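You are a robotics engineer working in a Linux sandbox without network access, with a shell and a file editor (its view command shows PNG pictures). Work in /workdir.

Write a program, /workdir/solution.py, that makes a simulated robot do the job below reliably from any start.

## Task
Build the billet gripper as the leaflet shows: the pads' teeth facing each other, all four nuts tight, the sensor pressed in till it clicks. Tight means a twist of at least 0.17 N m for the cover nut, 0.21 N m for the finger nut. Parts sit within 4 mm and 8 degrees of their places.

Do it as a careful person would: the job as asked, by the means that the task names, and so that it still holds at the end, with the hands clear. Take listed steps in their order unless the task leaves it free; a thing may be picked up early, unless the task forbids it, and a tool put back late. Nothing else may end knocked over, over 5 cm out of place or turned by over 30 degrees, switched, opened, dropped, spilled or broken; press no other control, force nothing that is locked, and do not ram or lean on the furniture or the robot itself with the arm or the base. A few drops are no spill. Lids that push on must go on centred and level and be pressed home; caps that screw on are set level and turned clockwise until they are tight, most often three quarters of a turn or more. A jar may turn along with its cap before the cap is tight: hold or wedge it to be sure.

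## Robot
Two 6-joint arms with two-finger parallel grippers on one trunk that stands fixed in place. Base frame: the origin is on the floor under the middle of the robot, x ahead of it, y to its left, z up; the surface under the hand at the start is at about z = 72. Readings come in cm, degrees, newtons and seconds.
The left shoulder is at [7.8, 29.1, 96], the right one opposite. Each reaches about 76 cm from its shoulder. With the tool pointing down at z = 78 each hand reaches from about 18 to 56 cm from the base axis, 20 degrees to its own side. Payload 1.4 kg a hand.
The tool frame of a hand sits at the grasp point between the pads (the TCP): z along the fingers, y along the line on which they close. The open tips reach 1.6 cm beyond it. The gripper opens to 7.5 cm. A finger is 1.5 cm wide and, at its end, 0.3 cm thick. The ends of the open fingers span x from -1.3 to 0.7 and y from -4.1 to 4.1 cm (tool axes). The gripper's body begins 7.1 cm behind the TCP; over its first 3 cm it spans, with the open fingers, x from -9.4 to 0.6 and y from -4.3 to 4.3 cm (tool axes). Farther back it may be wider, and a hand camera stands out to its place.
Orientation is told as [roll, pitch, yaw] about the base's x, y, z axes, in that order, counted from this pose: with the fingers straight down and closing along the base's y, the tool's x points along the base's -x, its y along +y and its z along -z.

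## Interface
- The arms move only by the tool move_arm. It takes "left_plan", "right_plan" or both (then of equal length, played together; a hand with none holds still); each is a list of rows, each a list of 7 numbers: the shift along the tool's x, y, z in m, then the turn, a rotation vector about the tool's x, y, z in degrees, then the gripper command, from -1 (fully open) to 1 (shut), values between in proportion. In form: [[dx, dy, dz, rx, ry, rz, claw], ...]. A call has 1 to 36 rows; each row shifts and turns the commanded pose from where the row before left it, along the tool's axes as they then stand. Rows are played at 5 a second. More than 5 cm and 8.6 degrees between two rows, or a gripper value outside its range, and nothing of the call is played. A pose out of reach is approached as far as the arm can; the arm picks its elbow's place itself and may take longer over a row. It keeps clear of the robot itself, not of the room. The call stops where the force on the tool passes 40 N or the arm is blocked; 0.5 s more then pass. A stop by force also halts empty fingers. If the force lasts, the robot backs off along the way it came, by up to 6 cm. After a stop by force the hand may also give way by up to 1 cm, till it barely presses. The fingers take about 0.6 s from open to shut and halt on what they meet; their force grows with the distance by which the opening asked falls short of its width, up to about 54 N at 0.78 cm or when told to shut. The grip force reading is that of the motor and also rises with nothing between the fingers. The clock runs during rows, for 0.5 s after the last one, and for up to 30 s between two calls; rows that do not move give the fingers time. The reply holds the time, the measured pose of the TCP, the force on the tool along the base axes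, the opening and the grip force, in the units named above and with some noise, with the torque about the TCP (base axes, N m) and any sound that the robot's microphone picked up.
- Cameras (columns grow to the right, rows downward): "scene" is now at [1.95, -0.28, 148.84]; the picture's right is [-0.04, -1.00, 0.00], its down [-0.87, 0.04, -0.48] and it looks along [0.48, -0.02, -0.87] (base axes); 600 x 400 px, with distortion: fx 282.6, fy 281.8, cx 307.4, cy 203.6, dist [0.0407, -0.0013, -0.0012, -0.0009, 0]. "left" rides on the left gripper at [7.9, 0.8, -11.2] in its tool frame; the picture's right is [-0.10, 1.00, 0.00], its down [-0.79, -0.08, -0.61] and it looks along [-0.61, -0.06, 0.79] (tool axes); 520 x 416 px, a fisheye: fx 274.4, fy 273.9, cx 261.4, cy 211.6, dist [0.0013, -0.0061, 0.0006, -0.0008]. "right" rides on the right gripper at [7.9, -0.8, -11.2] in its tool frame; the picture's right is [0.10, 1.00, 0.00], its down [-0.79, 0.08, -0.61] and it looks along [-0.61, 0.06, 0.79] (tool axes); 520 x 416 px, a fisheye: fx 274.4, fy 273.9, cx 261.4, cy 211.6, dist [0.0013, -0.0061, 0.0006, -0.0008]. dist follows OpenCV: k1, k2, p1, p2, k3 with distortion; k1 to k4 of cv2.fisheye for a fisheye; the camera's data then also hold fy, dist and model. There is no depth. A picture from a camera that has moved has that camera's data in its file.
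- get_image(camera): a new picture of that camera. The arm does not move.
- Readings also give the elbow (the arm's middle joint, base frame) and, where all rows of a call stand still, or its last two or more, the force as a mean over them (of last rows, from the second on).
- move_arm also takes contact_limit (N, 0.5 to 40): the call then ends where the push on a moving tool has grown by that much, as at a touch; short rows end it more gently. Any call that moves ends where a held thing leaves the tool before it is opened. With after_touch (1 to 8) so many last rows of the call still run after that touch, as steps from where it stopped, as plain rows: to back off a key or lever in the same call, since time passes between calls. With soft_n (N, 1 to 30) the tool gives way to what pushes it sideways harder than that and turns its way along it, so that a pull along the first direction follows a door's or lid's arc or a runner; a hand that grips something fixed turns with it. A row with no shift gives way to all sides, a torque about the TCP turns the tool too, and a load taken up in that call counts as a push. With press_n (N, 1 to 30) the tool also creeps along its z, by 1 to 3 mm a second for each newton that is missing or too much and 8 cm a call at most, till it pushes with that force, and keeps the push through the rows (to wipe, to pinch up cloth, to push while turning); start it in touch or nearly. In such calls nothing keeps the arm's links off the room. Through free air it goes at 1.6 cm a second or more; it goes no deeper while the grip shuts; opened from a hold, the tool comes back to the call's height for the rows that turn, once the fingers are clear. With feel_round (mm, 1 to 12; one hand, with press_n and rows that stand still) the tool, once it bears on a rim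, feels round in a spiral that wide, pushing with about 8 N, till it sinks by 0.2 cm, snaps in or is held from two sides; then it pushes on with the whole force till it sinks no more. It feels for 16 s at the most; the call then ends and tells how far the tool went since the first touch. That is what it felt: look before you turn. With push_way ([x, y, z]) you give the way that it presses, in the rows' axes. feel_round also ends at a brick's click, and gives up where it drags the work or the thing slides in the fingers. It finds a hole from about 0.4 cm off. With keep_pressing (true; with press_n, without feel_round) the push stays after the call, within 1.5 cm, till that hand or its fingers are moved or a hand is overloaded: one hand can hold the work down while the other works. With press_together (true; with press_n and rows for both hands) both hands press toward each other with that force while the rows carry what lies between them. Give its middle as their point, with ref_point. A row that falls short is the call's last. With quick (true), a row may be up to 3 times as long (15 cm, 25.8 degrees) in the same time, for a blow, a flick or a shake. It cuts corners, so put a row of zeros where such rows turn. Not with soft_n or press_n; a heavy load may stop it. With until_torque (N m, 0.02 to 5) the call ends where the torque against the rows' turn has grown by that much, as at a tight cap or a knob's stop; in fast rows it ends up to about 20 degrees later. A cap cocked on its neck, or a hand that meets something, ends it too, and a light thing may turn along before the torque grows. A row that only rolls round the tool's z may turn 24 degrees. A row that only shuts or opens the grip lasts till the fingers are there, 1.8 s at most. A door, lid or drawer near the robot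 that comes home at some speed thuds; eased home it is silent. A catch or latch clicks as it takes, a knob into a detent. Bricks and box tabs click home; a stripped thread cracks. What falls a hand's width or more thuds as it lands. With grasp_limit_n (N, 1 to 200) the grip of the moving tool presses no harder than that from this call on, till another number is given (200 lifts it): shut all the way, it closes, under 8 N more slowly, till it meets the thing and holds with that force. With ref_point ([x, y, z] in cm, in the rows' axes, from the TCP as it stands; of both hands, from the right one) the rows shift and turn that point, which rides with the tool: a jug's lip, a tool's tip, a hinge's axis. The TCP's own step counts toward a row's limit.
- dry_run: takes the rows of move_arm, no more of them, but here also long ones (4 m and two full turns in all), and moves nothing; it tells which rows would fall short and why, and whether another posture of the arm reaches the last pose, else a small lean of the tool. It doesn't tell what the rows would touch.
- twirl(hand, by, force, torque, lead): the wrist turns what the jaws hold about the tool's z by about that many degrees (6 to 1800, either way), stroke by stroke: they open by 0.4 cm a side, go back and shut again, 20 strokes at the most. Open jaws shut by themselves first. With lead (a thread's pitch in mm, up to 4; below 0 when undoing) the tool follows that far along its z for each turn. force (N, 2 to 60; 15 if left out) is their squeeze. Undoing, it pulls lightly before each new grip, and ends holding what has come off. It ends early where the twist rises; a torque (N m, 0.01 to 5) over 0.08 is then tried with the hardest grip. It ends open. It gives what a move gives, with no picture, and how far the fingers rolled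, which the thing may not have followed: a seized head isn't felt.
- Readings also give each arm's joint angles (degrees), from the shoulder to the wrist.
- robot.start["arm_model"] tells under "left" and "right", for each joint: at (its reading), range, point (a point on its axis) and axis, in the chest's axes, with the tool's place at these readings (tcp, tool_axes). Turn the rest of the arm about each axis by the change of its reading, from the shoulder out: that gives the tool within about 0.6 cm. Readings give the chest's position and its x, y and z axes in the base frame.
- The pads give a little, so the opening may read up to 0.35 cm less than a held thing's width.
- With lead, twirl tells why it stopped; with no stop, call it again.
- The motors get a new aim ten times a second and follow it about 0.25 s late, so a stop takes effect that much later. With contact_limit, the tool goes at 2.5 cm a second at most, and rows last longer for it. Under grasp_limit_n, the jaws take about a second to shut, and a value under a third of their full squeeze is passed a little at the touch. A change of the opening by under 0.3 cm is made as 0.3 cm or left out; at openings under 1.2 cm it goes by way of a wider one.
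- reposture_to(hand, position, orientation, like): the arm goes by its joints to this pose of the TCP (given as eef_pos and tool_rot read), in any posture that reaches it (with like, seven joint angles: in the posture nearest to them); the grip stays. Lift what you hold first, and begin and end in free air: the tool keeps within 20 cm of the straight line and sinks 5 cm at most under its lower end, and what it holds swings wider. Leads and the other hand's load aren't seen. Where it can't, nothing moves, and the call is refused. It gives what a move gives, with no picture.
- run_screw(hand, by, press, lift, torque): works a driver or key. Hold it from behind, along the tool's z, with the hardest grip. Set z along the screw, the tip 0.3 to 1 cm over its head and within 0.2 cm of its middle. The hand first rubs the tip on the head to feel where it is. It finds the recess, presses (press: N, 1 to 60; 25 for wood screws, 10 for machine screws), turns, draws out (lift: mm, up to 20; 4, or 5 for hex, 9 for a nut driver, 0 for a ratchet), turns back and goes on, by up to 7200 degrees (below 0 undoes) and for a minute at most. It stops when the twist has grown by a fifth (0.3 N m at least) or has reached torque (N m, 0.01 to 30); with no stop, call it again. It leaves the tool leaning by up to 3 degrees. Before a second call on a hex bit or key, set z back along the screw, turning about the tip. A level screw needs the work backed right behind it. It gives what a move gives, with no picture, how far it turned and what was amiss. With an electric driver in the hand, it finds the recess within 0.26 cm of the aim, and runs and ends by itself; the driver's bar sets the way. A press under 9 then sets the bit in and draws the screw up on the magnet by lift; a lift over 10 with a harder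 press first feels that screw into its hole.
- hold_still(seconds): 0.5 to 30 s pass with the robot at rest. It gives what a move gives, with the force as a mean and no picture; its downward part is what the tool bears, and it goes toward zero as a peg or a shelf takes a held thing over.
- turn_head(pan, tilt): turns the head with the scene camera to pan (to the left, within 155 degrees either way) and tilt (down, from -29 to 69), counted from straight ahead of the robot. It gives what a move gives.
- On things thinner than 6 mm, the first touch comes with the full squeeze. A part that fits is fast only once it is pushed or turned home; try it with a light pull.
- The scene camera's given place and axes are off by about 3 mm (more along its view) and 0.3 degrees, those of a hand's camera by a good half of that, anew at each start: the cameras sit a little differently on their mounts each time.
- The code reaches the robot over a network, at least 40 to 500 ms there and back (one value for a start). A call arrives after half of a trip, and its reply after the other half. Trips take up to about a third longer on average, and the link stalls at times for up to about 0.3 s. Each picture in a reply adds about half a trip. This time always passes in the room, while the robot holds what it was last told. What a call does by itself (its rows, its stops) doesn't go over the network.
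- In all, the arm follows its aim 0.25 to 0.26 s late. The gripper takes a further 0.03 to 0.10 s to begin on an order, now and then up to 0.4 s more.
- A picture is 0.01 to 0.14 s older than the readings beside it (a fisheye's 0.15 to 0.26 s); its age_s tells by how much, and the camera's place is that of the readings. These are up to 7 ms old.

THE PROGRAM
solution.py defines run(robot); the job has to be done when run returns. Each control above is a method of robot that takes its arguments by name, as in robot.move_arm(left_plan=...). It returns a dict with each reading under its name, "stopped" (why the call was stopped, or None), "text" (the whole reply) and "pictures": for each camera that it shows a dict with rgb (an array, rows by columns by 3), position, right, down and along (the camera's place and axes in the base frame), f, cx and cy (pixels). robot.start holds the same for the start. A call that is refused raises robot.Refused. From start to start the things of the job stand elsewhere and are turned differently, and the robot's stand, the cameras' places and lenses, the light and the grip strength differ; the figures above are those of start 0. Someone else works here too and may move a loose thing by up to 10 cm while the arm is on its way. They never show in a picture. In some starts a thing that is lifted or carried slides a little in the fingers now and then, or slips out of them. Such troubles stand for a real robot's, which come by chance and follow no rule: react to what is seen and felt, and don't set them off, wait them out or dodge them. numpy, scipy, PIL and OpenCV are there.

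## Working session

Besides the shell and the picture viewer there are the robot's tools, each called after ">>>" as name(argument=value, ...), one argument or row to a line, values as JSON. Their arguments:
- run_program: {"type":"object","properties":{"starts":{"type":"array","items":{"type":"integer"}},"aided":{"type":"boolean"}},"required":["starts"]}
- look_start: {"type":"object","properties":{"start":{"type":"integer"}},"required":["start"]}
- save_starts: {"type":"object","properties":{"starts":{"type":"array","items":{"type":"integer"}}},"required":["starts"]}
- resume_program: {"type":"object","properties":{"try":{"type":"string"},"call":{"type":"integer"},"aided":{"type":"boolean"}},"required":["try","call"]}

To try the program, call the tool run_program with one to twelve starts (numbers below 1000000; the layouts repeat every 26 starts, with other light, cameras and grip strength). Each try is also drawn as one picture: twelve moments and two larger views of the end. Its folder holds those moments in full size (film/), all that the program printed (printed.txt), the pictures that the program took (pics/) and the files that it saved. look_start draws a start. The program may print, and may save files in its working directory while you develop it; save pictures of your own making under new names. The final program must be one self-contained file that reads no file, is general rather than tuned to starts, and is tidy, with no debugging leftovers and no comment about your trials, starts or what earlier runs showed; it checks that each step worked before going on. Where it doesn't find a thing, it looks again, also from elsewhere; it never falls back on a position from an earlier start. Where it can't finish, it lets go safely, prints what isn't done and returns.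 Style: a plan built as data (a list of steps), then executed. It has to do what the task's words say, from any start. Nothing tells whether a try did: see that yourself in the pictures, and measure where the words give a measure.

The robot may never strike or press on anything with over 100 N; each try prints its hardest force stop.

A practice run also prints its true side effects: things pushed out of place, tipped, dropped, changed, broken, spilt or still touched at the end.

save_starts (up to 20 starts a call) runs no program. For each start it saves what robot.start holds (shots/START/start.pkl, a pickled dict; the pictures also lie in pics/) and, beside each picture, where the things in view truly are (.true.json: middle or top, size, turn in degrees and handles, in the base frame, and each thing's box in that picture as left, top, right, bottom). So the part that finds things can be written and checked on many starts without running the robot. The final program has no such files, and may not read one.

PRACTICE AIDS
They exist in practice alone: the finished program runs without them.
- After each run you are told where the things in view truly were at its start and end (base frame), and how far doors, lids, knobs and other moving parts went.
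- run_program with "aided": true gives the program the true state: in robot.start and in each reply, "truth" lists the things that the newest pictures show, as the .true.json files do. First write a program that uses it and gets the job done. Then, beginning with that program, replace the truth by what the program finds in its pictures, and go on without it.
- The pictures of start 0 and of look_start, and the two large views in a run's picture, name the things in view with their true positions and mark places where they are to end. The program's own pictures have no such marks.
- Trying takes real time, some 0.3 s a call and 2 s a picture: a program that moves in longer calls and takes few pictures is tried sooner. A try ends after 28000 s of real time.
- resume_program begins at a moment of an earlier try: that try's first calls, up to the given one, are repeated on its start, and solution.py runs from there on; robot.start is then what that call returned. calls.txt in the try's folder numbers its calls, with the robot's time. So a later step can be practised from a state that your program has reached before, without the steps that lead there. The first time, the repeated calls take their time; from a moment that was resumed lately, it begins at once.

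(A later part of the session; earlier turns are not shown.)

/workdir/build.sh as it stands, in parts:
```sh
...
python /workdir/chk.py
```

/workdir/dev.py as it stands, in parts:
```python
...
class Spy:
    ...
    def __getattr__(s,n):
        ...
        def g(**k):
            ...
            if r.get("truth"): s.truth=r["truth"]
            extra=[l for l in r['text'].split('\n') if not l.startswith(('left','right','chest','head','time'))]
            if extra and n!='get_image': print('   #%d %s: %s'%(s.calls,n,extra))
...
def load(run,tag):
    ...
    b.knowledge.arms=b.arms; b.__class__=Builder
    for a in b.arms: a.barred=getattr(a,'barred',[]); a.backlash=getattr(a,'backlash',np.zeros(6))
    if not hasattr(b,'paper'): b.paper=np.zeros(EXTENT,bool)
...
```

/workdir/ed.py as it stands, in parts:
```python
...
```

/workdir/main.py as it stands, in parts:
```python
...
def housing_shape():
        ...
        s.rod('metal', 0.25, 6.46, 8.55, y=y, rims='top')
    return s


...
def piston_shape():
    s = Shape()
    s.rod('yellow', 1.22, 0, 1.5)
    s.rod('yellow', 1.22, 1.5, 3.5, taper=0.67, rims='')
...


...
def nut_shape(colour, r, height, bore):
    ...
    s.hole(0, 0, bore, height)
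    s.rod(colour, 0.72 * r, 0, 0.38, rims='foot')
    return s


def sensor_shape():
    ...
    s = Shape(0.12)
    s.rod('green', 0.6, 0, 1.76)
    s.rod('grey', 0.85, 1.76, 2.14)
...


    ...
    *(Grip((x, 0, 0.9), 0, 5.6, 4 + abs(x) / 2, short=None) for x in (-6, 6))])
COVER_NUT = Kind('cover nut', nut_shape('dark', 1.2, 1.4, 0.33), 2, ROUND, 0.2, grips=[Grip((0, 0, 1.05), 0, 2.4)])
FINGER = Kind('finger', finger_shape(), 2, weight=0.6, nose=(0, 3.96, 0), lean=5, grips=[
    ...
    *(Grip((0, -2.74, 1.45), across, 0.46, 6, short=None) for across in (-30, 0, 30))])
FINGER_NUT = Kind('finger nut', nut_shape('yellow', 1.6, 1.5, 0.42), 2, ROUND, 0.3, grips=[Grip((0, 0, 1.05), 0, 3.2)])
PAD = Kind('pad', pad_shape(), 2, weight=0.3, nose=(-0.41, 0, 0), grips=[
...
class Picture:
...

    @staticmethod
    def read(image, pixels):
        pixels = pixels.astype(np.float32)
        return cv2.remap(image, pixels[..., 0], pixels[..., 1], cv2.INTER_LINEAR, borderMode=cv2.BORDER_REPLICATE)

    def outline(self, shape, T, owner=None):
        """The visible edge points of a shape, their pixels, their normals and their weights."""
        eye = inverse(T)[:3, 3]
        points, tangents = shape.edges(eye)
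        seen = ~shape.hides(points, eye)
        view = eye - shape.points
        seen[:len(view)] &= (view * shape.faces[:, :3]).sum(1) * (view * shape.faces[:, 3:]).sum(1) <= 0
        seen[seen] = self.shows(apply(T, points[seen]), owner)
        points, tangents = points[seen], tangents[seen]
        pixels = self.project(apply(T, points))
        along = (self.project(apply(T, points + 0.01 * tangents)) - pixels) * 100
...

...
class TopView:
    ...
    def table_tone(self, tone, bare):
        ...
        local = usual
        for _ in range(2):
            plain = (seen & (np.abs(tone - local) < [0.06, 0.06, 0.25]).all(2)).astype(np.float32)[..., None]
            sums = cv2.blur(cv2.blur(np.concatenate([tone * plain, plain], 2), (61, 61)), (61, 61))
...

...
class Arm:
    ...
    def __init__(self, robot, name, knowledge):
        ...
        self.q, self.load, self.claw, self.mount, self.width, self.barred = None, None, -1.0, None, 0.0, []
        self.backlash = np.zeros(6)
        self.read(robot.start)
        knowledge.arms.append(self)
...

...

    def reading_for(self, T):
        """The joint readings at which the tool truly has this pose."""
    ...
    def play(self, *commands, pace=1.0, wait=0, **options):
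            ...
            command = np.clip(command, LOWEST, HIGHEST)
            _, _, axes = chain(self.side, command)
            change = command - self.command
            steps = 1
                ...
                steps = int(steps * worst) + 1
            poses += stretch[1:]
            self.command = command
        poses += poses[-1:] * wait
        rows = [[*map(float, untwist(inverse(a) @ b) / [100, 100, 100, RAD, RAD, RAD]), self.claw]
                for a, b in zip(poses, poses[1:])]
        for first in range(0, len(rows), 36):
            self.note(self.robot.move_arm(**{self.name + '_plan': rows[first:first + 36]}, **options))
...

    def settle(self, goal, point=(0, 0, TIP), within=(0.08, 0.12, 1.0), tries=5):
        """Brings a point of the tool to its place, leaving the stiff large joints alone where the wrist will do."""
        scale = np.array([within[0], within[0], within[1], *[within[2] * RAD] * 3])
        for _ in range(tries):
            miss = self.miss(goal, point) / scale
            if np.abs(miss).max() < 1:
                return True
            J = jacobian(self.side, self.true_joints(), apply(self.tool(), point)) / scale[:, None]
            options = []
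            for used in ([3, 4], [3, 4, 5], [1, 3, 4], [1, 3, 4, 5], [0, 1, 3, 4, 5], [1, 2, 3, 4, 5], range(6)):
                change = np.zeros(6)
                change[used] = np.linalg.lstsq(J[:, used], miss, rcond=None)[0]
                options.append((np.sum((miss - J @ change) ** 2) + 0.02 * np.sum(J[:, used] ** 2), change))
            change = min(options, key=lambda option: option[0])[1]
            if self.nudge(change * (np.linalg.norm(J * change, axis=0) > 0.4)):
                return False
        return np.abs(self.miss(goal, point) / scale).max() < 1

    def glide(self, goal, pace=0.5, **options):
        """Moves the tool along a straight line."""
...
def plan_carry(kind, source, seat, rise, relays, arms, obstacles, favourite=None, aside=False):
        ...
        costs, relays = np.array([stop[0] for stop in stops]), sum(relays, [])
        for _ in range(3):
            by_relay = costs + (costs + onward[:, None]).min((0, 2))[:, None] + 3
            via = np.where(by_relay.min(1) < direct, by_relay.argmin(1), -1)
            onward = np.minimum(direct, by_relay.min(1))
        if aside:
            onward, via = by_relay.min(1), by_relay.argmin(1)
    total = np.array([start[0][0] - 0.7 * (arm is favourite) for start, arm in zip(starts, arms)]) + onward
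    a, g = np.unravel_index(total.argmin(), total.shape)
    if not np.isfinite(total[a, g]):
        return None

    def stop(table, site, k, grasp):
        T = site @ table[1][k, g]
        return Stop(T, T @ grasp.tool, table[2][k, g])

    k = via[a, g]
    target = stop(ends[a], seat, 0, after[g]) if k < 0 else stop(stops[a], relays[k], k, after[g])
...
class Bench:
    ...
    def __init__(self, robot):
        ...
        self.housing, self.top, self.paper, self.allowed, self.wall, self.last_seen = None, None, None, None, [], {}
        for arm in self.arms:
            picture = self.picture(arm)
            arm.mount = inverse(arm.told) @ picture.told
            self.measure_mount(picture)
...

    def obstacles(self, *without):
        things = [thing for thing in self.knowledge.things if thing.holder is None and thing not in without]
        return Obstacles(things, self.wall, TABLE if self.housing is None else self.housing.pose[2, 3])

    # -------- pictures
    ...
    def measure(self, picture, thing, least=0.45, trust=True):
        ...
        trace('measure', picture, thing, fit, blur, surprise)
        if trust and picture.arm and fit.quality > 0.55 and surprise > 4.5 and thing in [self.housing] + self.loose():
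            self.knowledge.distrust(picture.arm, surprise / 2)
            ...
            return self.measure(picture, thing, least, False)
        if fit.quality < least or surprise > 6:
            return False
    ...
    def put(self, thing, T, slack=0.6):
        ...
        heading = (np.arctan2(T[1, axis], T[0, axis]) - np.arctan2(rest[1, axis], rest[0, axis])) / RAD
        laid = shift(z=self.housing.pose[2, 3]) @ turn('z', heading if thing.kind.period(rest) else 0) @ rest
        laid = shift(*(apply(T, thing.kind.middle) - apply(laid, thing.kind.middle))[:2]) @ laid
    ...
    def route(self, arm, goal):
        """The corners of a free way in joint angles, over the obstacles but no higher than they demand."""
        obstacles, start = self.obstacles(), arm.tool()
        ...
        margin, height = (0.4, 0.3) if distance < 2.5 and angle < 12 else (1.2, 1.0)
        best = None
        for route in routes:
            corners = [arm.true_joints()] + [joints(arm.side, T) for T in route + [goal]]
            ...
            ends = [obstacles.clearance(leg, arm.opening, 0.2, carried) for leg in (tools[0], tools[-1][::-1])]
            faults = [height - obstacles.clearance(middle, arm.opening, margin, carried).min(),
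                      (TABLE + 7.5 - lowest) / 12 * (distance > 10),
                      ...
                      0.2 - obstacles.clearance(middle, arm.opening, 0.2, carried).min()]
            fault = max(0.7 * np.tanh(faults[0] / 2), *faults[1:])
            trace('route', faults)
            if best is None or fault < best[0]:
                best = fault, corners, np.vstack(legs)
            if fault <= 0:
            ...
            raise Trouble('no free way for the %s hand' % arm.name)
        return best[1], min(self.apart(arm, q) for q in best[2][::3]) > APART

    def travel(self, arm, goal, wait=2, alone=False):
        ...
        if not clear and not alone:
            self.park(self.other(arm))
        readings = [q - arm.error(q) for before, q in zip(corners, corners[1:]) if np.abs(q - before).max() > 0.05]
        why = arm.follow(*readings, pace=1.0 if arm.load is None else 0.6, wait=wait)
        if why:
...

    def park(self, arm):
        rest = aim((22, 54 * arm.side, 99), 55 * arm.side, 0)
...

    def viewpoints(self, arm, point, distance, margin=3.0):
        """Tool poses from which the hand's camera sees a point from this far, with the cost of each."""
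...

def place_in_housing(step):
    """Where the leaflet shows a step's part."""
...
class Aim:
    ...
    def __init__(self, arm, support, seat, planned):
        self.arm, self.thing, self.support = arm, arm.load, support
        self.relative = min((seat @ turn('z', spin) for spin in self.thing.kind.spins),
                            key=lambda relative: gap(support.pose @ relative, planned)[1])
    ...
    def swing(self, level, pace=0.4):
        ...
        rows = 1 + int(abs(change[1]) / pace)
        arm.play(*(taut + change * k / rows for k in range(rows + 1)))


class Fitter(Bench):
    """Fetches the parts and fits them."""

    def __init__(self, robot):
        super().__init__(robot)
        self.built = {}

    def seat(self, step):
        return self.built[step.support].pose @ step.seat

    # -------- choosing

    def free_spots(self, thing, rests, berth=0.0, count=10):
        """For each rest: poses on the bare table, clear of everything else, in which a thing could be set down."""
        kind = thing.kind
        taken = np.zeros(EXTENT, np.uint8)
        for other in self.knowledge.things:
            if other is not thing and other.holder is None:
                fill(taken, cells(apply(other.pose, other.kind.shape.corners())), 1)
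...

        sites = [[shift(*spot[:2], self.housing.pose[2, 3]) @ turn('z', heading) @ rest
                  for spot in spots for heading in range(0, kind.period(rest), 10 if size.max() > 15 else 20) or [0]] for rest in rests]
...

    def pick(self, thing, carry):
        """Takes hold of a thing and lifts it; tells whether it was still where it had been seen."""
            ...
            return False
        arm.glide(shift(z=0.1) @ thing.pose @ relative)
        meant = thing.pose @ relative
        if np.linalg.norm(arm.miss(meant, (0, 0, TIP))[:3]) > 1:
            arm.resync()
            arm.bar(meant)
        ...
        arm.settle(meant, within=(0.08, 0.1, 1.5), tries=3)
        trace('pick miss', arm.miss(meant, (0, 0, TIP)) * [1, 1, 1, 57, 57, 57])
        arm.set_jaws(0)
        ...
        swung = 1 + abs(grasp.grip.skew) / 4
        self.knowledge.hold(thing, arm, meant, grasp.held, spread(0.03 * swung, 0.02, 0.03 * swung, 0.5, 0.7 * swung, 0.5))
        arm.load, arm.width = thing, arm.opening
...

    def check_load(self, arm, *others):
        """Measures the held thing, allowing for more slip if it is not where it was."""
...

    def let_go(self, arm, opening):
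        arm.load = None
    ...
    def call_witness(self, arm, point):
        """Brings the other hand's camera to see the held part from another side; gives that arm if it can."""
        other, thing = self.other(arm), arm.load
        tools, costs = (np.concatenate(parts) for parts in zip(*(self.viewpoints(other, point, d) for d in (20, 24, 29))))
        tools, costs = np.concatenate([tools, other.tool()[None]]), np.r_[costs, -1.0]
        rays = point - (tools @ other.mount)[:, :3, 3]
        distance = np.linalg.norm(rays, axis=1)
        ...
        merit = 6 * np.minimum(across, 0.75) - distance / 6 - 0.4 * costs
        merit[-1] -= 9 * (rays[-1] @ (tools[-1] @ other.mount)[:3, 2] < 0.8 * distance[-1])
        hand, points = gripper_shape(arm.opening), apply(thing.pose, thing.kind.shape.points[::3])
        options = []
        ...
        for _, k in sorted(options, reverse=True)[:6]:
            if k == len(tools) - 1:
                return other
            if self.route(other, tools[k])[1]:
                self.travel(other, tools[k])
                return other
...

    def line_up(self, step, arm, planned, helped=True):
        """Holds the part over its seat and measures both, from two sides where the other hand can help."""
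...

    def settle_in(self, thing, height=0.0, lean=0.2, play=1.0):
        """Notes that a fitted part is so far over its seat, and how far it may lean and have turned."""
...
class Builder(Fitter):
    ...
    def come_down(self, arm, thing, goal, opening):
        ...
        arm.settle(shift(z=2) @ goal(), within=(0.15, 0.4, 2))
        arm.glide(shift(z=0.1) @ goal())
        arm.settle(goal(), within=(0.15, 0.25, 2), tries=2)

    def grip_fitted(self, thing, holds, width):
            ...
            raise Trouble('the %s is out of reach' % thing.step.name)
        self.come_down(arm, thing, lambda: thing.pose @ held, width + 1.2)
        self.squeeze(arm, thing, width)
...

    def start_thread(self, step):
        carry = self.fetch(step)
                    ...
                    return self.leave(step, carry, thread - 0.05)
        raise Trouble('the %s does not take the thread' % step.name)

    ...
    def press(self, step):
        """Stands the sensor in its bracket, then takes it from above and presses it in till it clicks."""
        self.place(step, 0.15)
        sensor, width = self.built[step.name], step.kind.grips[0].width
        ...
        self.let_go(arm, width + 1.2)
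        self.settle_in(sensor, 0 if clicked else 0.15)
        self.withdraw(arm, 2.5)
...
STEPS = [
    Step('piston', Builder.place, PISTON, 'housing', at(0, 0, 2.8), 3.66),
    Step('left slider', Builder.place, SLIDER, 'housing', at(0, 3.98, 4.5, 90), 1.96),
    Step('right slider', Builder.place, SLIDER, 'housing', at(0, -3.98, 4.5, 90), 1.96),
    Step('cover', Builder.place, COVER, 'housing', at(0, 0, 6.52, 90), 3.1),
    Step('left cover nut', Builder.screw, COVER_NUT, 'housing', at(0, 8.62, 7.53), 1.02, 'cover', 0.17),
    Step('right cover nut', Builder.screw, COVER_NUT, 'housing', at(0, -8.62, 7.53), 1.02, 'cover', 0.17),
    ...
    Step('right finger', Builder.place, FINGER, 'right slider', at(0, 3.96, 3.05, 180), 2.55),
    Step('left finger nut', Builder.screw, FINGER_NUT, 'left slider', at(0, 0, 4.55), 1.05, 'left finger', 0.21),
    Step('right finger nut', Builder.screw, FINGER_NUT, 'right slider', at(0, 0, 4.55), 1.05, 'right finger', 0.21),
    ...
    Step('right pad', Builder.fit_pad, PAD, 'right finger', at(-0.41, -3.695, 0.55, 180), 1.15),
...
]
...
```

```bash
cd /workdir; cat > e1.py <<'E'
from ed import *
# shapes
sub(2,"nut_shape('dark', 1.2, 1.4, 0.33)","nut_shape('dark', 1.165, 1.4, 0.33)")
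sub(2,"nut_shape('yellow', 1.6, 1.5, 0.42)","nut_shape('yellow', 1.567, 1.5, 0.42)")
sub(2,"0.72 * r, 0, 0.38","0.735 * r, 0, 0.38")
between(2,"    s.rod('yellow', 1.22, 0, 1.5)","    return s","""    s.rod('yellow', 1.25, 0, 1.5)
    s.rod('yellow', 1.25, 1.5, 3.5, taper=0.675, rims='')
    s.rod('yellow', 0.575, 3.5, 6.62, rims='')
    s.rod('yellow', 0.575, 6.62, 6.8, taper=0.1, rims='top')
""")
between(2,"    s.rod('green', 0.6, 0, 1.76)","    return s","""    s.rod('green', 0.58, 0.05, 1.78)
    s.rod('grey', 0.83, 1.78, 2.15)
    s.rod('green', 0.69, 2.15, 4.32)
    s.rod('grey', 0.45, 4.32, 5.05)
""")
# table level
sub(6,"        return Obstacles(things, self.wall, TABLE if self.housing is None else self.housing.pose[2, 3])\n","        return Obstacles(things, self.wall, self.table())\n")
sub(6,"    def obstacles(self","""    def table(self):
        return TABLE if self.housing is None else self.housing.pose[2, 3] - 0.12

    def obstacles(self""")
sub(6,"laid = shift(z=self.housing.pose[2, 3])","laid = shift(z=self.table())")
sub(7,"shift(*spot[:2], self.housing.pose[2, 3])","shift(*spot[:2], self.table())")
sub(9,"at(0, 0, 2.8), 3.66","at(0, 0, 2.7), 3.76")
sub(9,"at(0, 0, 6.52, 90), 3.1","at(0, 0, 6.49, 90), 3.1")
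sub(9,"7.53), 1.02","7.5), 1.05",2)
sub(9,"4.55), 1.05","4.55), 1.1",2)
sub(9,"-8.22, 4.22), 1.62","-8.22, 4.15), 1.69")
# easing
sub(4,"""            poses += stretch[1:]
            self.command = command
        poses += poses[-1:] * wait
""","""            poses += stretch[1:]
            self.command, last = command, change / steps
        if commands and wait > 1:
            poses[-1:-1] = [forward(self.side, self.command - last * k) for k in (0.45, 0.15)]
        poses += poses[-1:] * wait
""")
sub(4,"            _, _, axes = chain(self.side, command)\n","")
between(4,"    def settle(self","    def glide(",'''    def settle(self, goal, point=(0, 0, TIP), within=(0.08, 0.12, 1.0), tries=5):
        """Brings a point of the tool to its place, leaving a joint alone where its jerk would do more harm than good."""
        scale = np.array([within[0], within[0], within[1], *[within[2] * RAD] * 3])
        jerk = np.array([0.12, 0.15 + 0.25 * ramp(self.q[2], 75, 40), 0.2, 0.15, 0.12, 0.12])
        for _ in range(tries):
            miss = self.miss(goal, point) / scale
            J = jacobian(self.side, self.true_joints(), apply(self.tool(), point)) / scale[:, None]
            options = [(miss @ miss, np.zeros(6))]
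            for used in ([3], [4], [3, 4], [3, 4, 5], [2, 3, 4], [1, 3, 4], [1, 3, 4, 5], [0, 1, 3, 4, 5], [1, 2, 3, 4, 5], range(6)):
                change = np.zeros(6)
                change[used] = np.linalg.lstsq(J[:, used], miss, rcond=None)[0]
                change *= np.linalg.norm(J * change, axis=0) > 0.4
                options.append((np.sum((miss - J @ change) ** 2) + np.sum((J * jerk * (change != 0)) ** 2), change))
            change = min(options, key=lambda option: option[0])[1]
            if np.abs(miss).max() < 1 or not change.any() or self.nudge(change):
                return

''')
# measuring held things
between(6,"        if trust and picture.arm and fit.quality","        if fit.quality < least",'''        if trust and picture.arm and fit.quality > 0.55:
            if thing.holder and surprise > 3.5:
                self.knowledge.loosen(thing, spread(0.3, 0.03, 0.3, 0.5, 4, 0.5))
                return self.measure(picture, thing, least, False)
            if surprise > 4.5 and thing in [self.housing] + self.loose():
                self.knowledge.distrust(picture.arm, surprise / 2)
                if thing is not self.housing:
                    self.knowledge.loosen(thing, spread(0.1, 0.1, 0.1, 1, 1, 1))
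                return self.measure(picture, thing, least, False)
''')
# parking
sub(6,"""        for arm in self.arms:
            self.park(arm)
        if self.housing is None:""","""        self.park(*self.arms)
        if self.housing is None:""")
sub(6,'''        """The corners of a free way in joint angles, over the obstacles but no higher than they demand."""''','''        """The corners of a free way in joint angles, no higher than the obstacles demand, and its room from the other arm."""''')
sub(6,"        best = None\n","        best, apart = None, min(self.apart(arm, arm.true_joints()), APART + 1)\n")
sub(6,"""            faults = [height -""","""            nearest = min(self.apart(arm, q) for q in np.vstack(legs)[::3]) if self.other(arm).out() else np.inf
            faults = [height -""")
sub(6,"fault = max(0.7 * np.tanh(faults[0] / 2), *faults[1:])","fault = max(0.7 * np.tanh(max(faults[0], apart - nearest - 0.3) / 2), *faults[1:])")
sub(6,"best = fault, corners, np.vstack(legs)","best = fault, corners, nearest")
between(6,"        return best[1], min(self.apart","        readings = [q",'''        return best[1:]

    def travel(self, arm, goal, wait=2, beside=False):
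        """Takes the tool to a pose in free air, with the other arm out of the way unless it is to work beside it."""
        if not beside:
            self.park(self.other(arm))
        corners, _ = self.route(arm, goal)
''')
between(6,"    def park(self","    def viewpoints",'''    def park(self, *arms):
        """Takes arms to their rests, the one with the freer way first."""
        arms = [arm for arm in arms if arm.out()]
        if len(arms) > 1:
            arms.sort(key=lambda arm: -self.route(arm, arm.rest)[1])
        for arm in arms:
            self.travel(arm, arm.rest, wait=0, beside=True)
            arm.resync()

''')
sub(4,"        self.backlash = np.zeros(6)\n","        self.backlash, self.rest = np.zeros(6), aim((22, 54 * self.side, 99), 55 * self.side, 0)\n")
sub(4,"    def reading_for(self","""    def out(self):
        return gap(self.tool(), self.rest)[0] > 5

    def reading_for(self""")
sub(8,"""            for arm in self.arms:
                self.park(arm)
        except""","""            self.park(*self.arms)
        except""")
sub(7,"""            if self.route(other, tools[k])[1]:
                self.travel(other, tools[k])""","""            if self.route(other, tools[k])[1] > APART:
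                self.travel(other, tools[k], beside=True)""")
sub(7,"""        tools, costs = np.concatenate([tools, other.tool()[None]]), np.r_[costs, -1.0]
""","")
sub(7,"""        merit[-1] -= 9 * (rays[-1] @ (tools[-1] @ other.mount)[:3, 2] < 0.8 * distance[-1])
""","")
sub(7,"""            if k == len(tools) - 1:
                return other
""","")
# picking
between(7,"        arm.glide(shift(z=0.1) @ thing.pose @ relative)\n        meant","        trace('pick miss'",'''        meant = thing.pose @ relative
        self.reach(arm, meant, (0.08, 0.1, 1.5))
''')
sub(7,"    def pick(self, thing, carry):",'''    def reach(self, arm, goal, within):
        """Goes down to a pose from just above it; after a miss once more, allowing for the miss."""
        allowance = np.array([0, 0, 0.15])
        for _ in range(2):
            arm.glide(pose(allowance) @ goal)
            first = arm.miss(goal, (0, 0, TIP))[:3]
            if np.linalg.norm(first) > 1:
                break
            arm.settle(goal, within=within, tries=3)
            if np.abs(arm.miss(goal, (0, 0, TIP))[:3]).max() < within[1] + 0.22:
                return
            trace('reach again', first, arm.miss(goal, (0, 0, TIP))[:3])
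            allowance += 0.7 * first
            arm.glide(shift(z=1.8) @ goal, wait=1)
        arm.resync()
        arm.bar(goal)
        raise Trouble('the %s hand does not get down to its place' % arm.name)

    def pick(self, thing, carry):''')
sub(7,"spread(0.03 * swung, 0.02, 0.03 * swung, 0.5, 0.7 * swung, 0.5)","spread(0.07 * swung, 0.02, 0.07 * swung, 0.5, 0.7 * swung, 0.5)")
between(7,"    def check_load(self","    def let_go",'''    def check_load(self, arm, *others, viewer=None):
        """Measures the held thing, allowing for more slip if it is not where it was; tells whether it was seen."""
        thing = arm.load
        if arm.opening < arm.width - 0.3:
            raise Trouble('the %s has slipped out of the hand' % thing.kind.name)
        picture, _ = self.look(viewer or arm, *others)
        for slip in (0, 0.1, 0.4):
            self.knowledge.loosen(thing, spread(slip, 0, slip, 0, 25 * slip, 0))
            seen = self.measure(picture, thing)
            if seen is not False:
                return bool(seen)
        return False

''')
between(7,"    def line_up(self","    def settle_in",'''    def watch(self, aim_at):
        """Measures the held part and its support with both hands' cameras; tells whether one of them saw the part."""
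        supports = [] if aim_at.support is self.housing else [aim_at.support]
        seen = [self.check_load(aim_at.arm, *supports, viewer=viewer) for viewer in aim_at.viewers]
        trace('watch', seen, aim_at.off())
        return any(seen)

    def line_up(self, step, arm, planned):
        """Holds the part over its seat and measures both, from two sides where the other hand can help."""
        thing, support = arm.load, self.built[step.support]
        aim_at = Aim(arm, support, step.seat, planned)
        if support is not self.housing:
            self.knowledge.loosen(support, spread(0.08, 0.08, 0, 0, 0, 0.5))
        self.travel(arm, aim_at.tool(step.rise + 1.4))
        trace('hover', aim_at.off())
        self.watch(aim_at)
        aim_at.viewers += self.call_witness(arm, apply(thing.world(), thing.kind.nose))
        self.watch(aim_at)
        arm.glide(aim_at.tool(step.rise + 0.7), wait=2)
        if not self.watch(aim_at):
            raise Trouble('the %s is not seen in the hand' % thing.kind.name)
        return aim_at

    def tap_in(self, aim_at, level, taps):
        """Taps the part on the rim in a widening pattern until it sinks past this level."""
        aim_at.poise(level)
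        return any(aim_at.tap(level, spot)[2] < level - 0.3 for spot in SPIRAL[:taps])

    def insert(self, step, aim_at, short):
        """Works the part down to this height over its seat; tells whether it got there."""
        arm, level = aim_at.arm, step.rise
        for taps in (14, 8, 8):
            if not self.tap_in(aim_at, level, taps):
                break
            while aim_at.off()[2] > short + 0.15:
                before = aim_at.off()[2]
                arm.glide(aim_at.tool(max(before - 1.5, short - 0.4)), pace=0.12)
                trace('down', aim_at.off())
                if aim_at.off()[2] > before - 1:
                    break
            for force in ((0, 0, -4), (-1.5, 0, -5), (1.5, 0, -5)):
                if aim_at.off()[2] > short + 0.25:
                    arm.push(self.housing.pose[:3, :3] @ force, aim_at.nose())
                    trace('pushed', aim_at.off())
            if abs(aim_at.off()[2] - short) > 0.25:
                self.knowledge.loosen(arm.load, spread(0.2, 0, 0.2, 0, 2, 0))
                self.watch(aim_at)
            level = aim_at.off()[2]
            if level < short + 0.25:
                if np.linalg.norm(aim_at.off()[:2]) > 0.2:
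                    arm.play(arm.q + arm.trail(arm.q, 0))
                    arm.settle(aim_at.tool(level), aim_at.nose(), (0.12, 0.3, 2), tries=3)
                    trace('centred', aim_at.off())
                return True
        return False

''')
sub(7,"gives that arm if it can.","lists that arm if it can.")
sub(7,"""                self.travel(other, tools[k], beside=True)
                return other
        return None""","""                self.travel(other, tools[k], beside=True)
                return [other]
        return []""")
sub(7,"        self.arm, self.thing, self.support = arm, arm.load, support\n","        self.arm, self.thing, self.support, self.viewers, self.rim = arm, arm.load, support, [arm], -np.inf\n")
sub(7,'''        arm.play(*(taut + change * k / rows for k in range(rows + 1)))
''','''        arm.play(*(taut + change * k / rows for k in range(rows + 1)))

    def poise(self, level):
        """Holds the part square, a little over a level, with the joints relaxed."""
        self.rim = -np.inf
        self.arm.settle(self.tool(level + 0.6), self.nose(), (0.25, 0.3, 0.8), tries=2)
        self.arm.play(self.arm.q + self.arm.trail(self.arm.q, 0))

    def tap(self, level, spot):
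        """Lifts the part clear of all that it has touched, lowers it on a spot and tells where it stops."""
        clear = max(level, self.rim)
        for _ in range(3):
            if self.off()[2] < clear + 0.25:
                self.swing(clear + 0.6, 1)
        self.steer(level, spot)
        before = self.arc(level)[1]
        self.swing(level - 0.8)
        trace('tap', spot, before, self.arc(level)[1], self.off())
        self.rim = max(self.rim, self.off()[2])
        return self.off()[:3]
''')
sub(7,"def place_in_housing(step):","""SPIRAL = [0.07 * np.sqrt(k) * np.array([np.cos(2.4 * k), np.sin(2.4 * k)]) for k in range(20)]


def place_in_housing(step):""")
sub(8,"""        for _ in range(2):
            if self.insert(""","""        for _ in range(3):
            if self.insert(""")
sub(8,"""        arm.glide(shift(z=0.1) @ goal())
        arm.settle(goal(), within=(0.15, 0.25, 2), tries=2)
""","""        self.reach(arm, goal(), (0.15, 0.25, 2))
""")
between(8,"        self.park(self.other(arm))\n        for _ in range(3):\n            aim_at","        raise Trouble('the %s does not take",'''        for _ in range(3):
            aim_at = self.line_up(step, arm, stroke.tool(easiest, 0) @ nut.pose)
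            if self.find_stud(aim_at, step.rise):
                self.park(self.other(arm))
                self.knowledge.pin(nut, shift(z=thread) @ aim_at.seat(), aim_at.support)
                stroke.held = inverse(nut.pose)
                stroke.sweep(easiest, stroke.headings[0], -0.4)
                stroke.sweep(*stroke.headings[[0, -1]], -0.6)
                low = aim_at.off()[2]
                trace('turned', aim_at.off())
                aim_at.swing(low + 1.5)
                trace('pulled', aim_at.off())
                if aim_at.off()[2] < low + 0.7:
                    return self.leave(step, carry, thread - 0.05)
            self.knowledge.loosen(nut, spread(0.3, 0, 0.3, 0, 2, 0))
''')
sub(8,"                self.knowledge.pin(nut, shift(z=thread) @ aim_at.seat(), aim_at.support)\n","")
sub(8,"    def start_thread(self",'''    @staticmethod
    def find_stud(aim_at, level):
        """Feels the stud's top with the nut held off centre, then taps about until the nut sinks lower than that."""
        aim_at.poise(level)
        felt, spots = [aim_at.tap(level, np.array([0.0, 0.4]))], list(SPIRAL)
        level = felt[0][2]
        while spots:
            felt.append(aim_at.tap(level, spots.pop(0)))
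            if felt[-1][2] < aim_at.rim - 0.24:
                return True
            spots[:0] = [stop[:2] for stop in felt if stop[2] < aim_at.rim - 0.24]
            felt = [stop for stop in felt if stop[2] >= aim_at.rim - 0.24]
        return False

    def start_thread(self''')
sub(8,"        self.park(self.other(arm))\n        self.come_down","        self.come_down")
sub(8,"self.place(step, 0.15)","self.place(step, 0.2)")
sub(8,"0 if clicked else 0.15","0 if clicked else 0.2")
sub('dev.py',"a.backlash=getattr(a,'backlash',np.zeros(6))","a.backlash=getattr(a,'backlash',np.zeros(6)); a.rest=aim((22,54*a.side,99),55*a.side,0)")
sub('dev.py',"if not l.startswith(('left','right','chest','head','time'))]","if not l.startswith(('left','right','chest','head','time','stops so'))]")
E
python e1.py; sh build.sh; grep -n "alone" main.py; cat > solution.py <<'E'
import sys; sys.path.insert(0,'/workdir')
from dev import *
def run(robot):
    full(robot)
E
```

```text
1077:        """Brings a point of the tool to its place, leaving a joint alone where its jerk would do more harm than good."""
1618:        """If the shoulder alone lowers the part to a level: its turn, the part's x, y and heading there,
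```

```bash
cd /workdir; ls; cat solution.py; wc -l src/*.py; sh build.sh
```

```text
H.pkl
__pycache__
a1.pkl
a1.py
a2.py
a3.py
a4.py
a5.py
a6.py
a7.py
a8.py
ba.py
ba0.py
build.sh
camT.pkl
chk.py
dev.py
dry.pkl
ds.py
e1.py
ed.py
geo.py
hT.pkl
hT1.0.pkl
hT1.3.pkl
hT1.5.pkl
hT1.8.pkl
hT2.2.pkl
kin.py
main.py
models.py
mont.py
mot.py
pics
plot.py
rf.py
runs
shots
solution.py
src
src_037
src_041
start0
t1.py
t10.py
t11.py
t12.py
t13.py
t14.py
t15.py
t16.py
t17.py
t18.py
t19.py
t2.py
t20.py
t21.py
t22.py
t3.py
t4.py
t5.py
t6.py
t7.py
t8.py
t9.py
tr.py
v
v.png
vis.py
import sys; sys.path.insert(0,'/workdir')
from dev import *
def run(robot):
    full(robot)
   182 src/1_geo.py
   286 src/2_shapes.py
   301 src/3_pictures.py
   357 src/4_state.py
   152 src/5_plan.py
   304 src/6_look.py
   449 src/7_fit.py
   222 src/8_nuts.py
    51 src/9_steps.py
  2304 total
```

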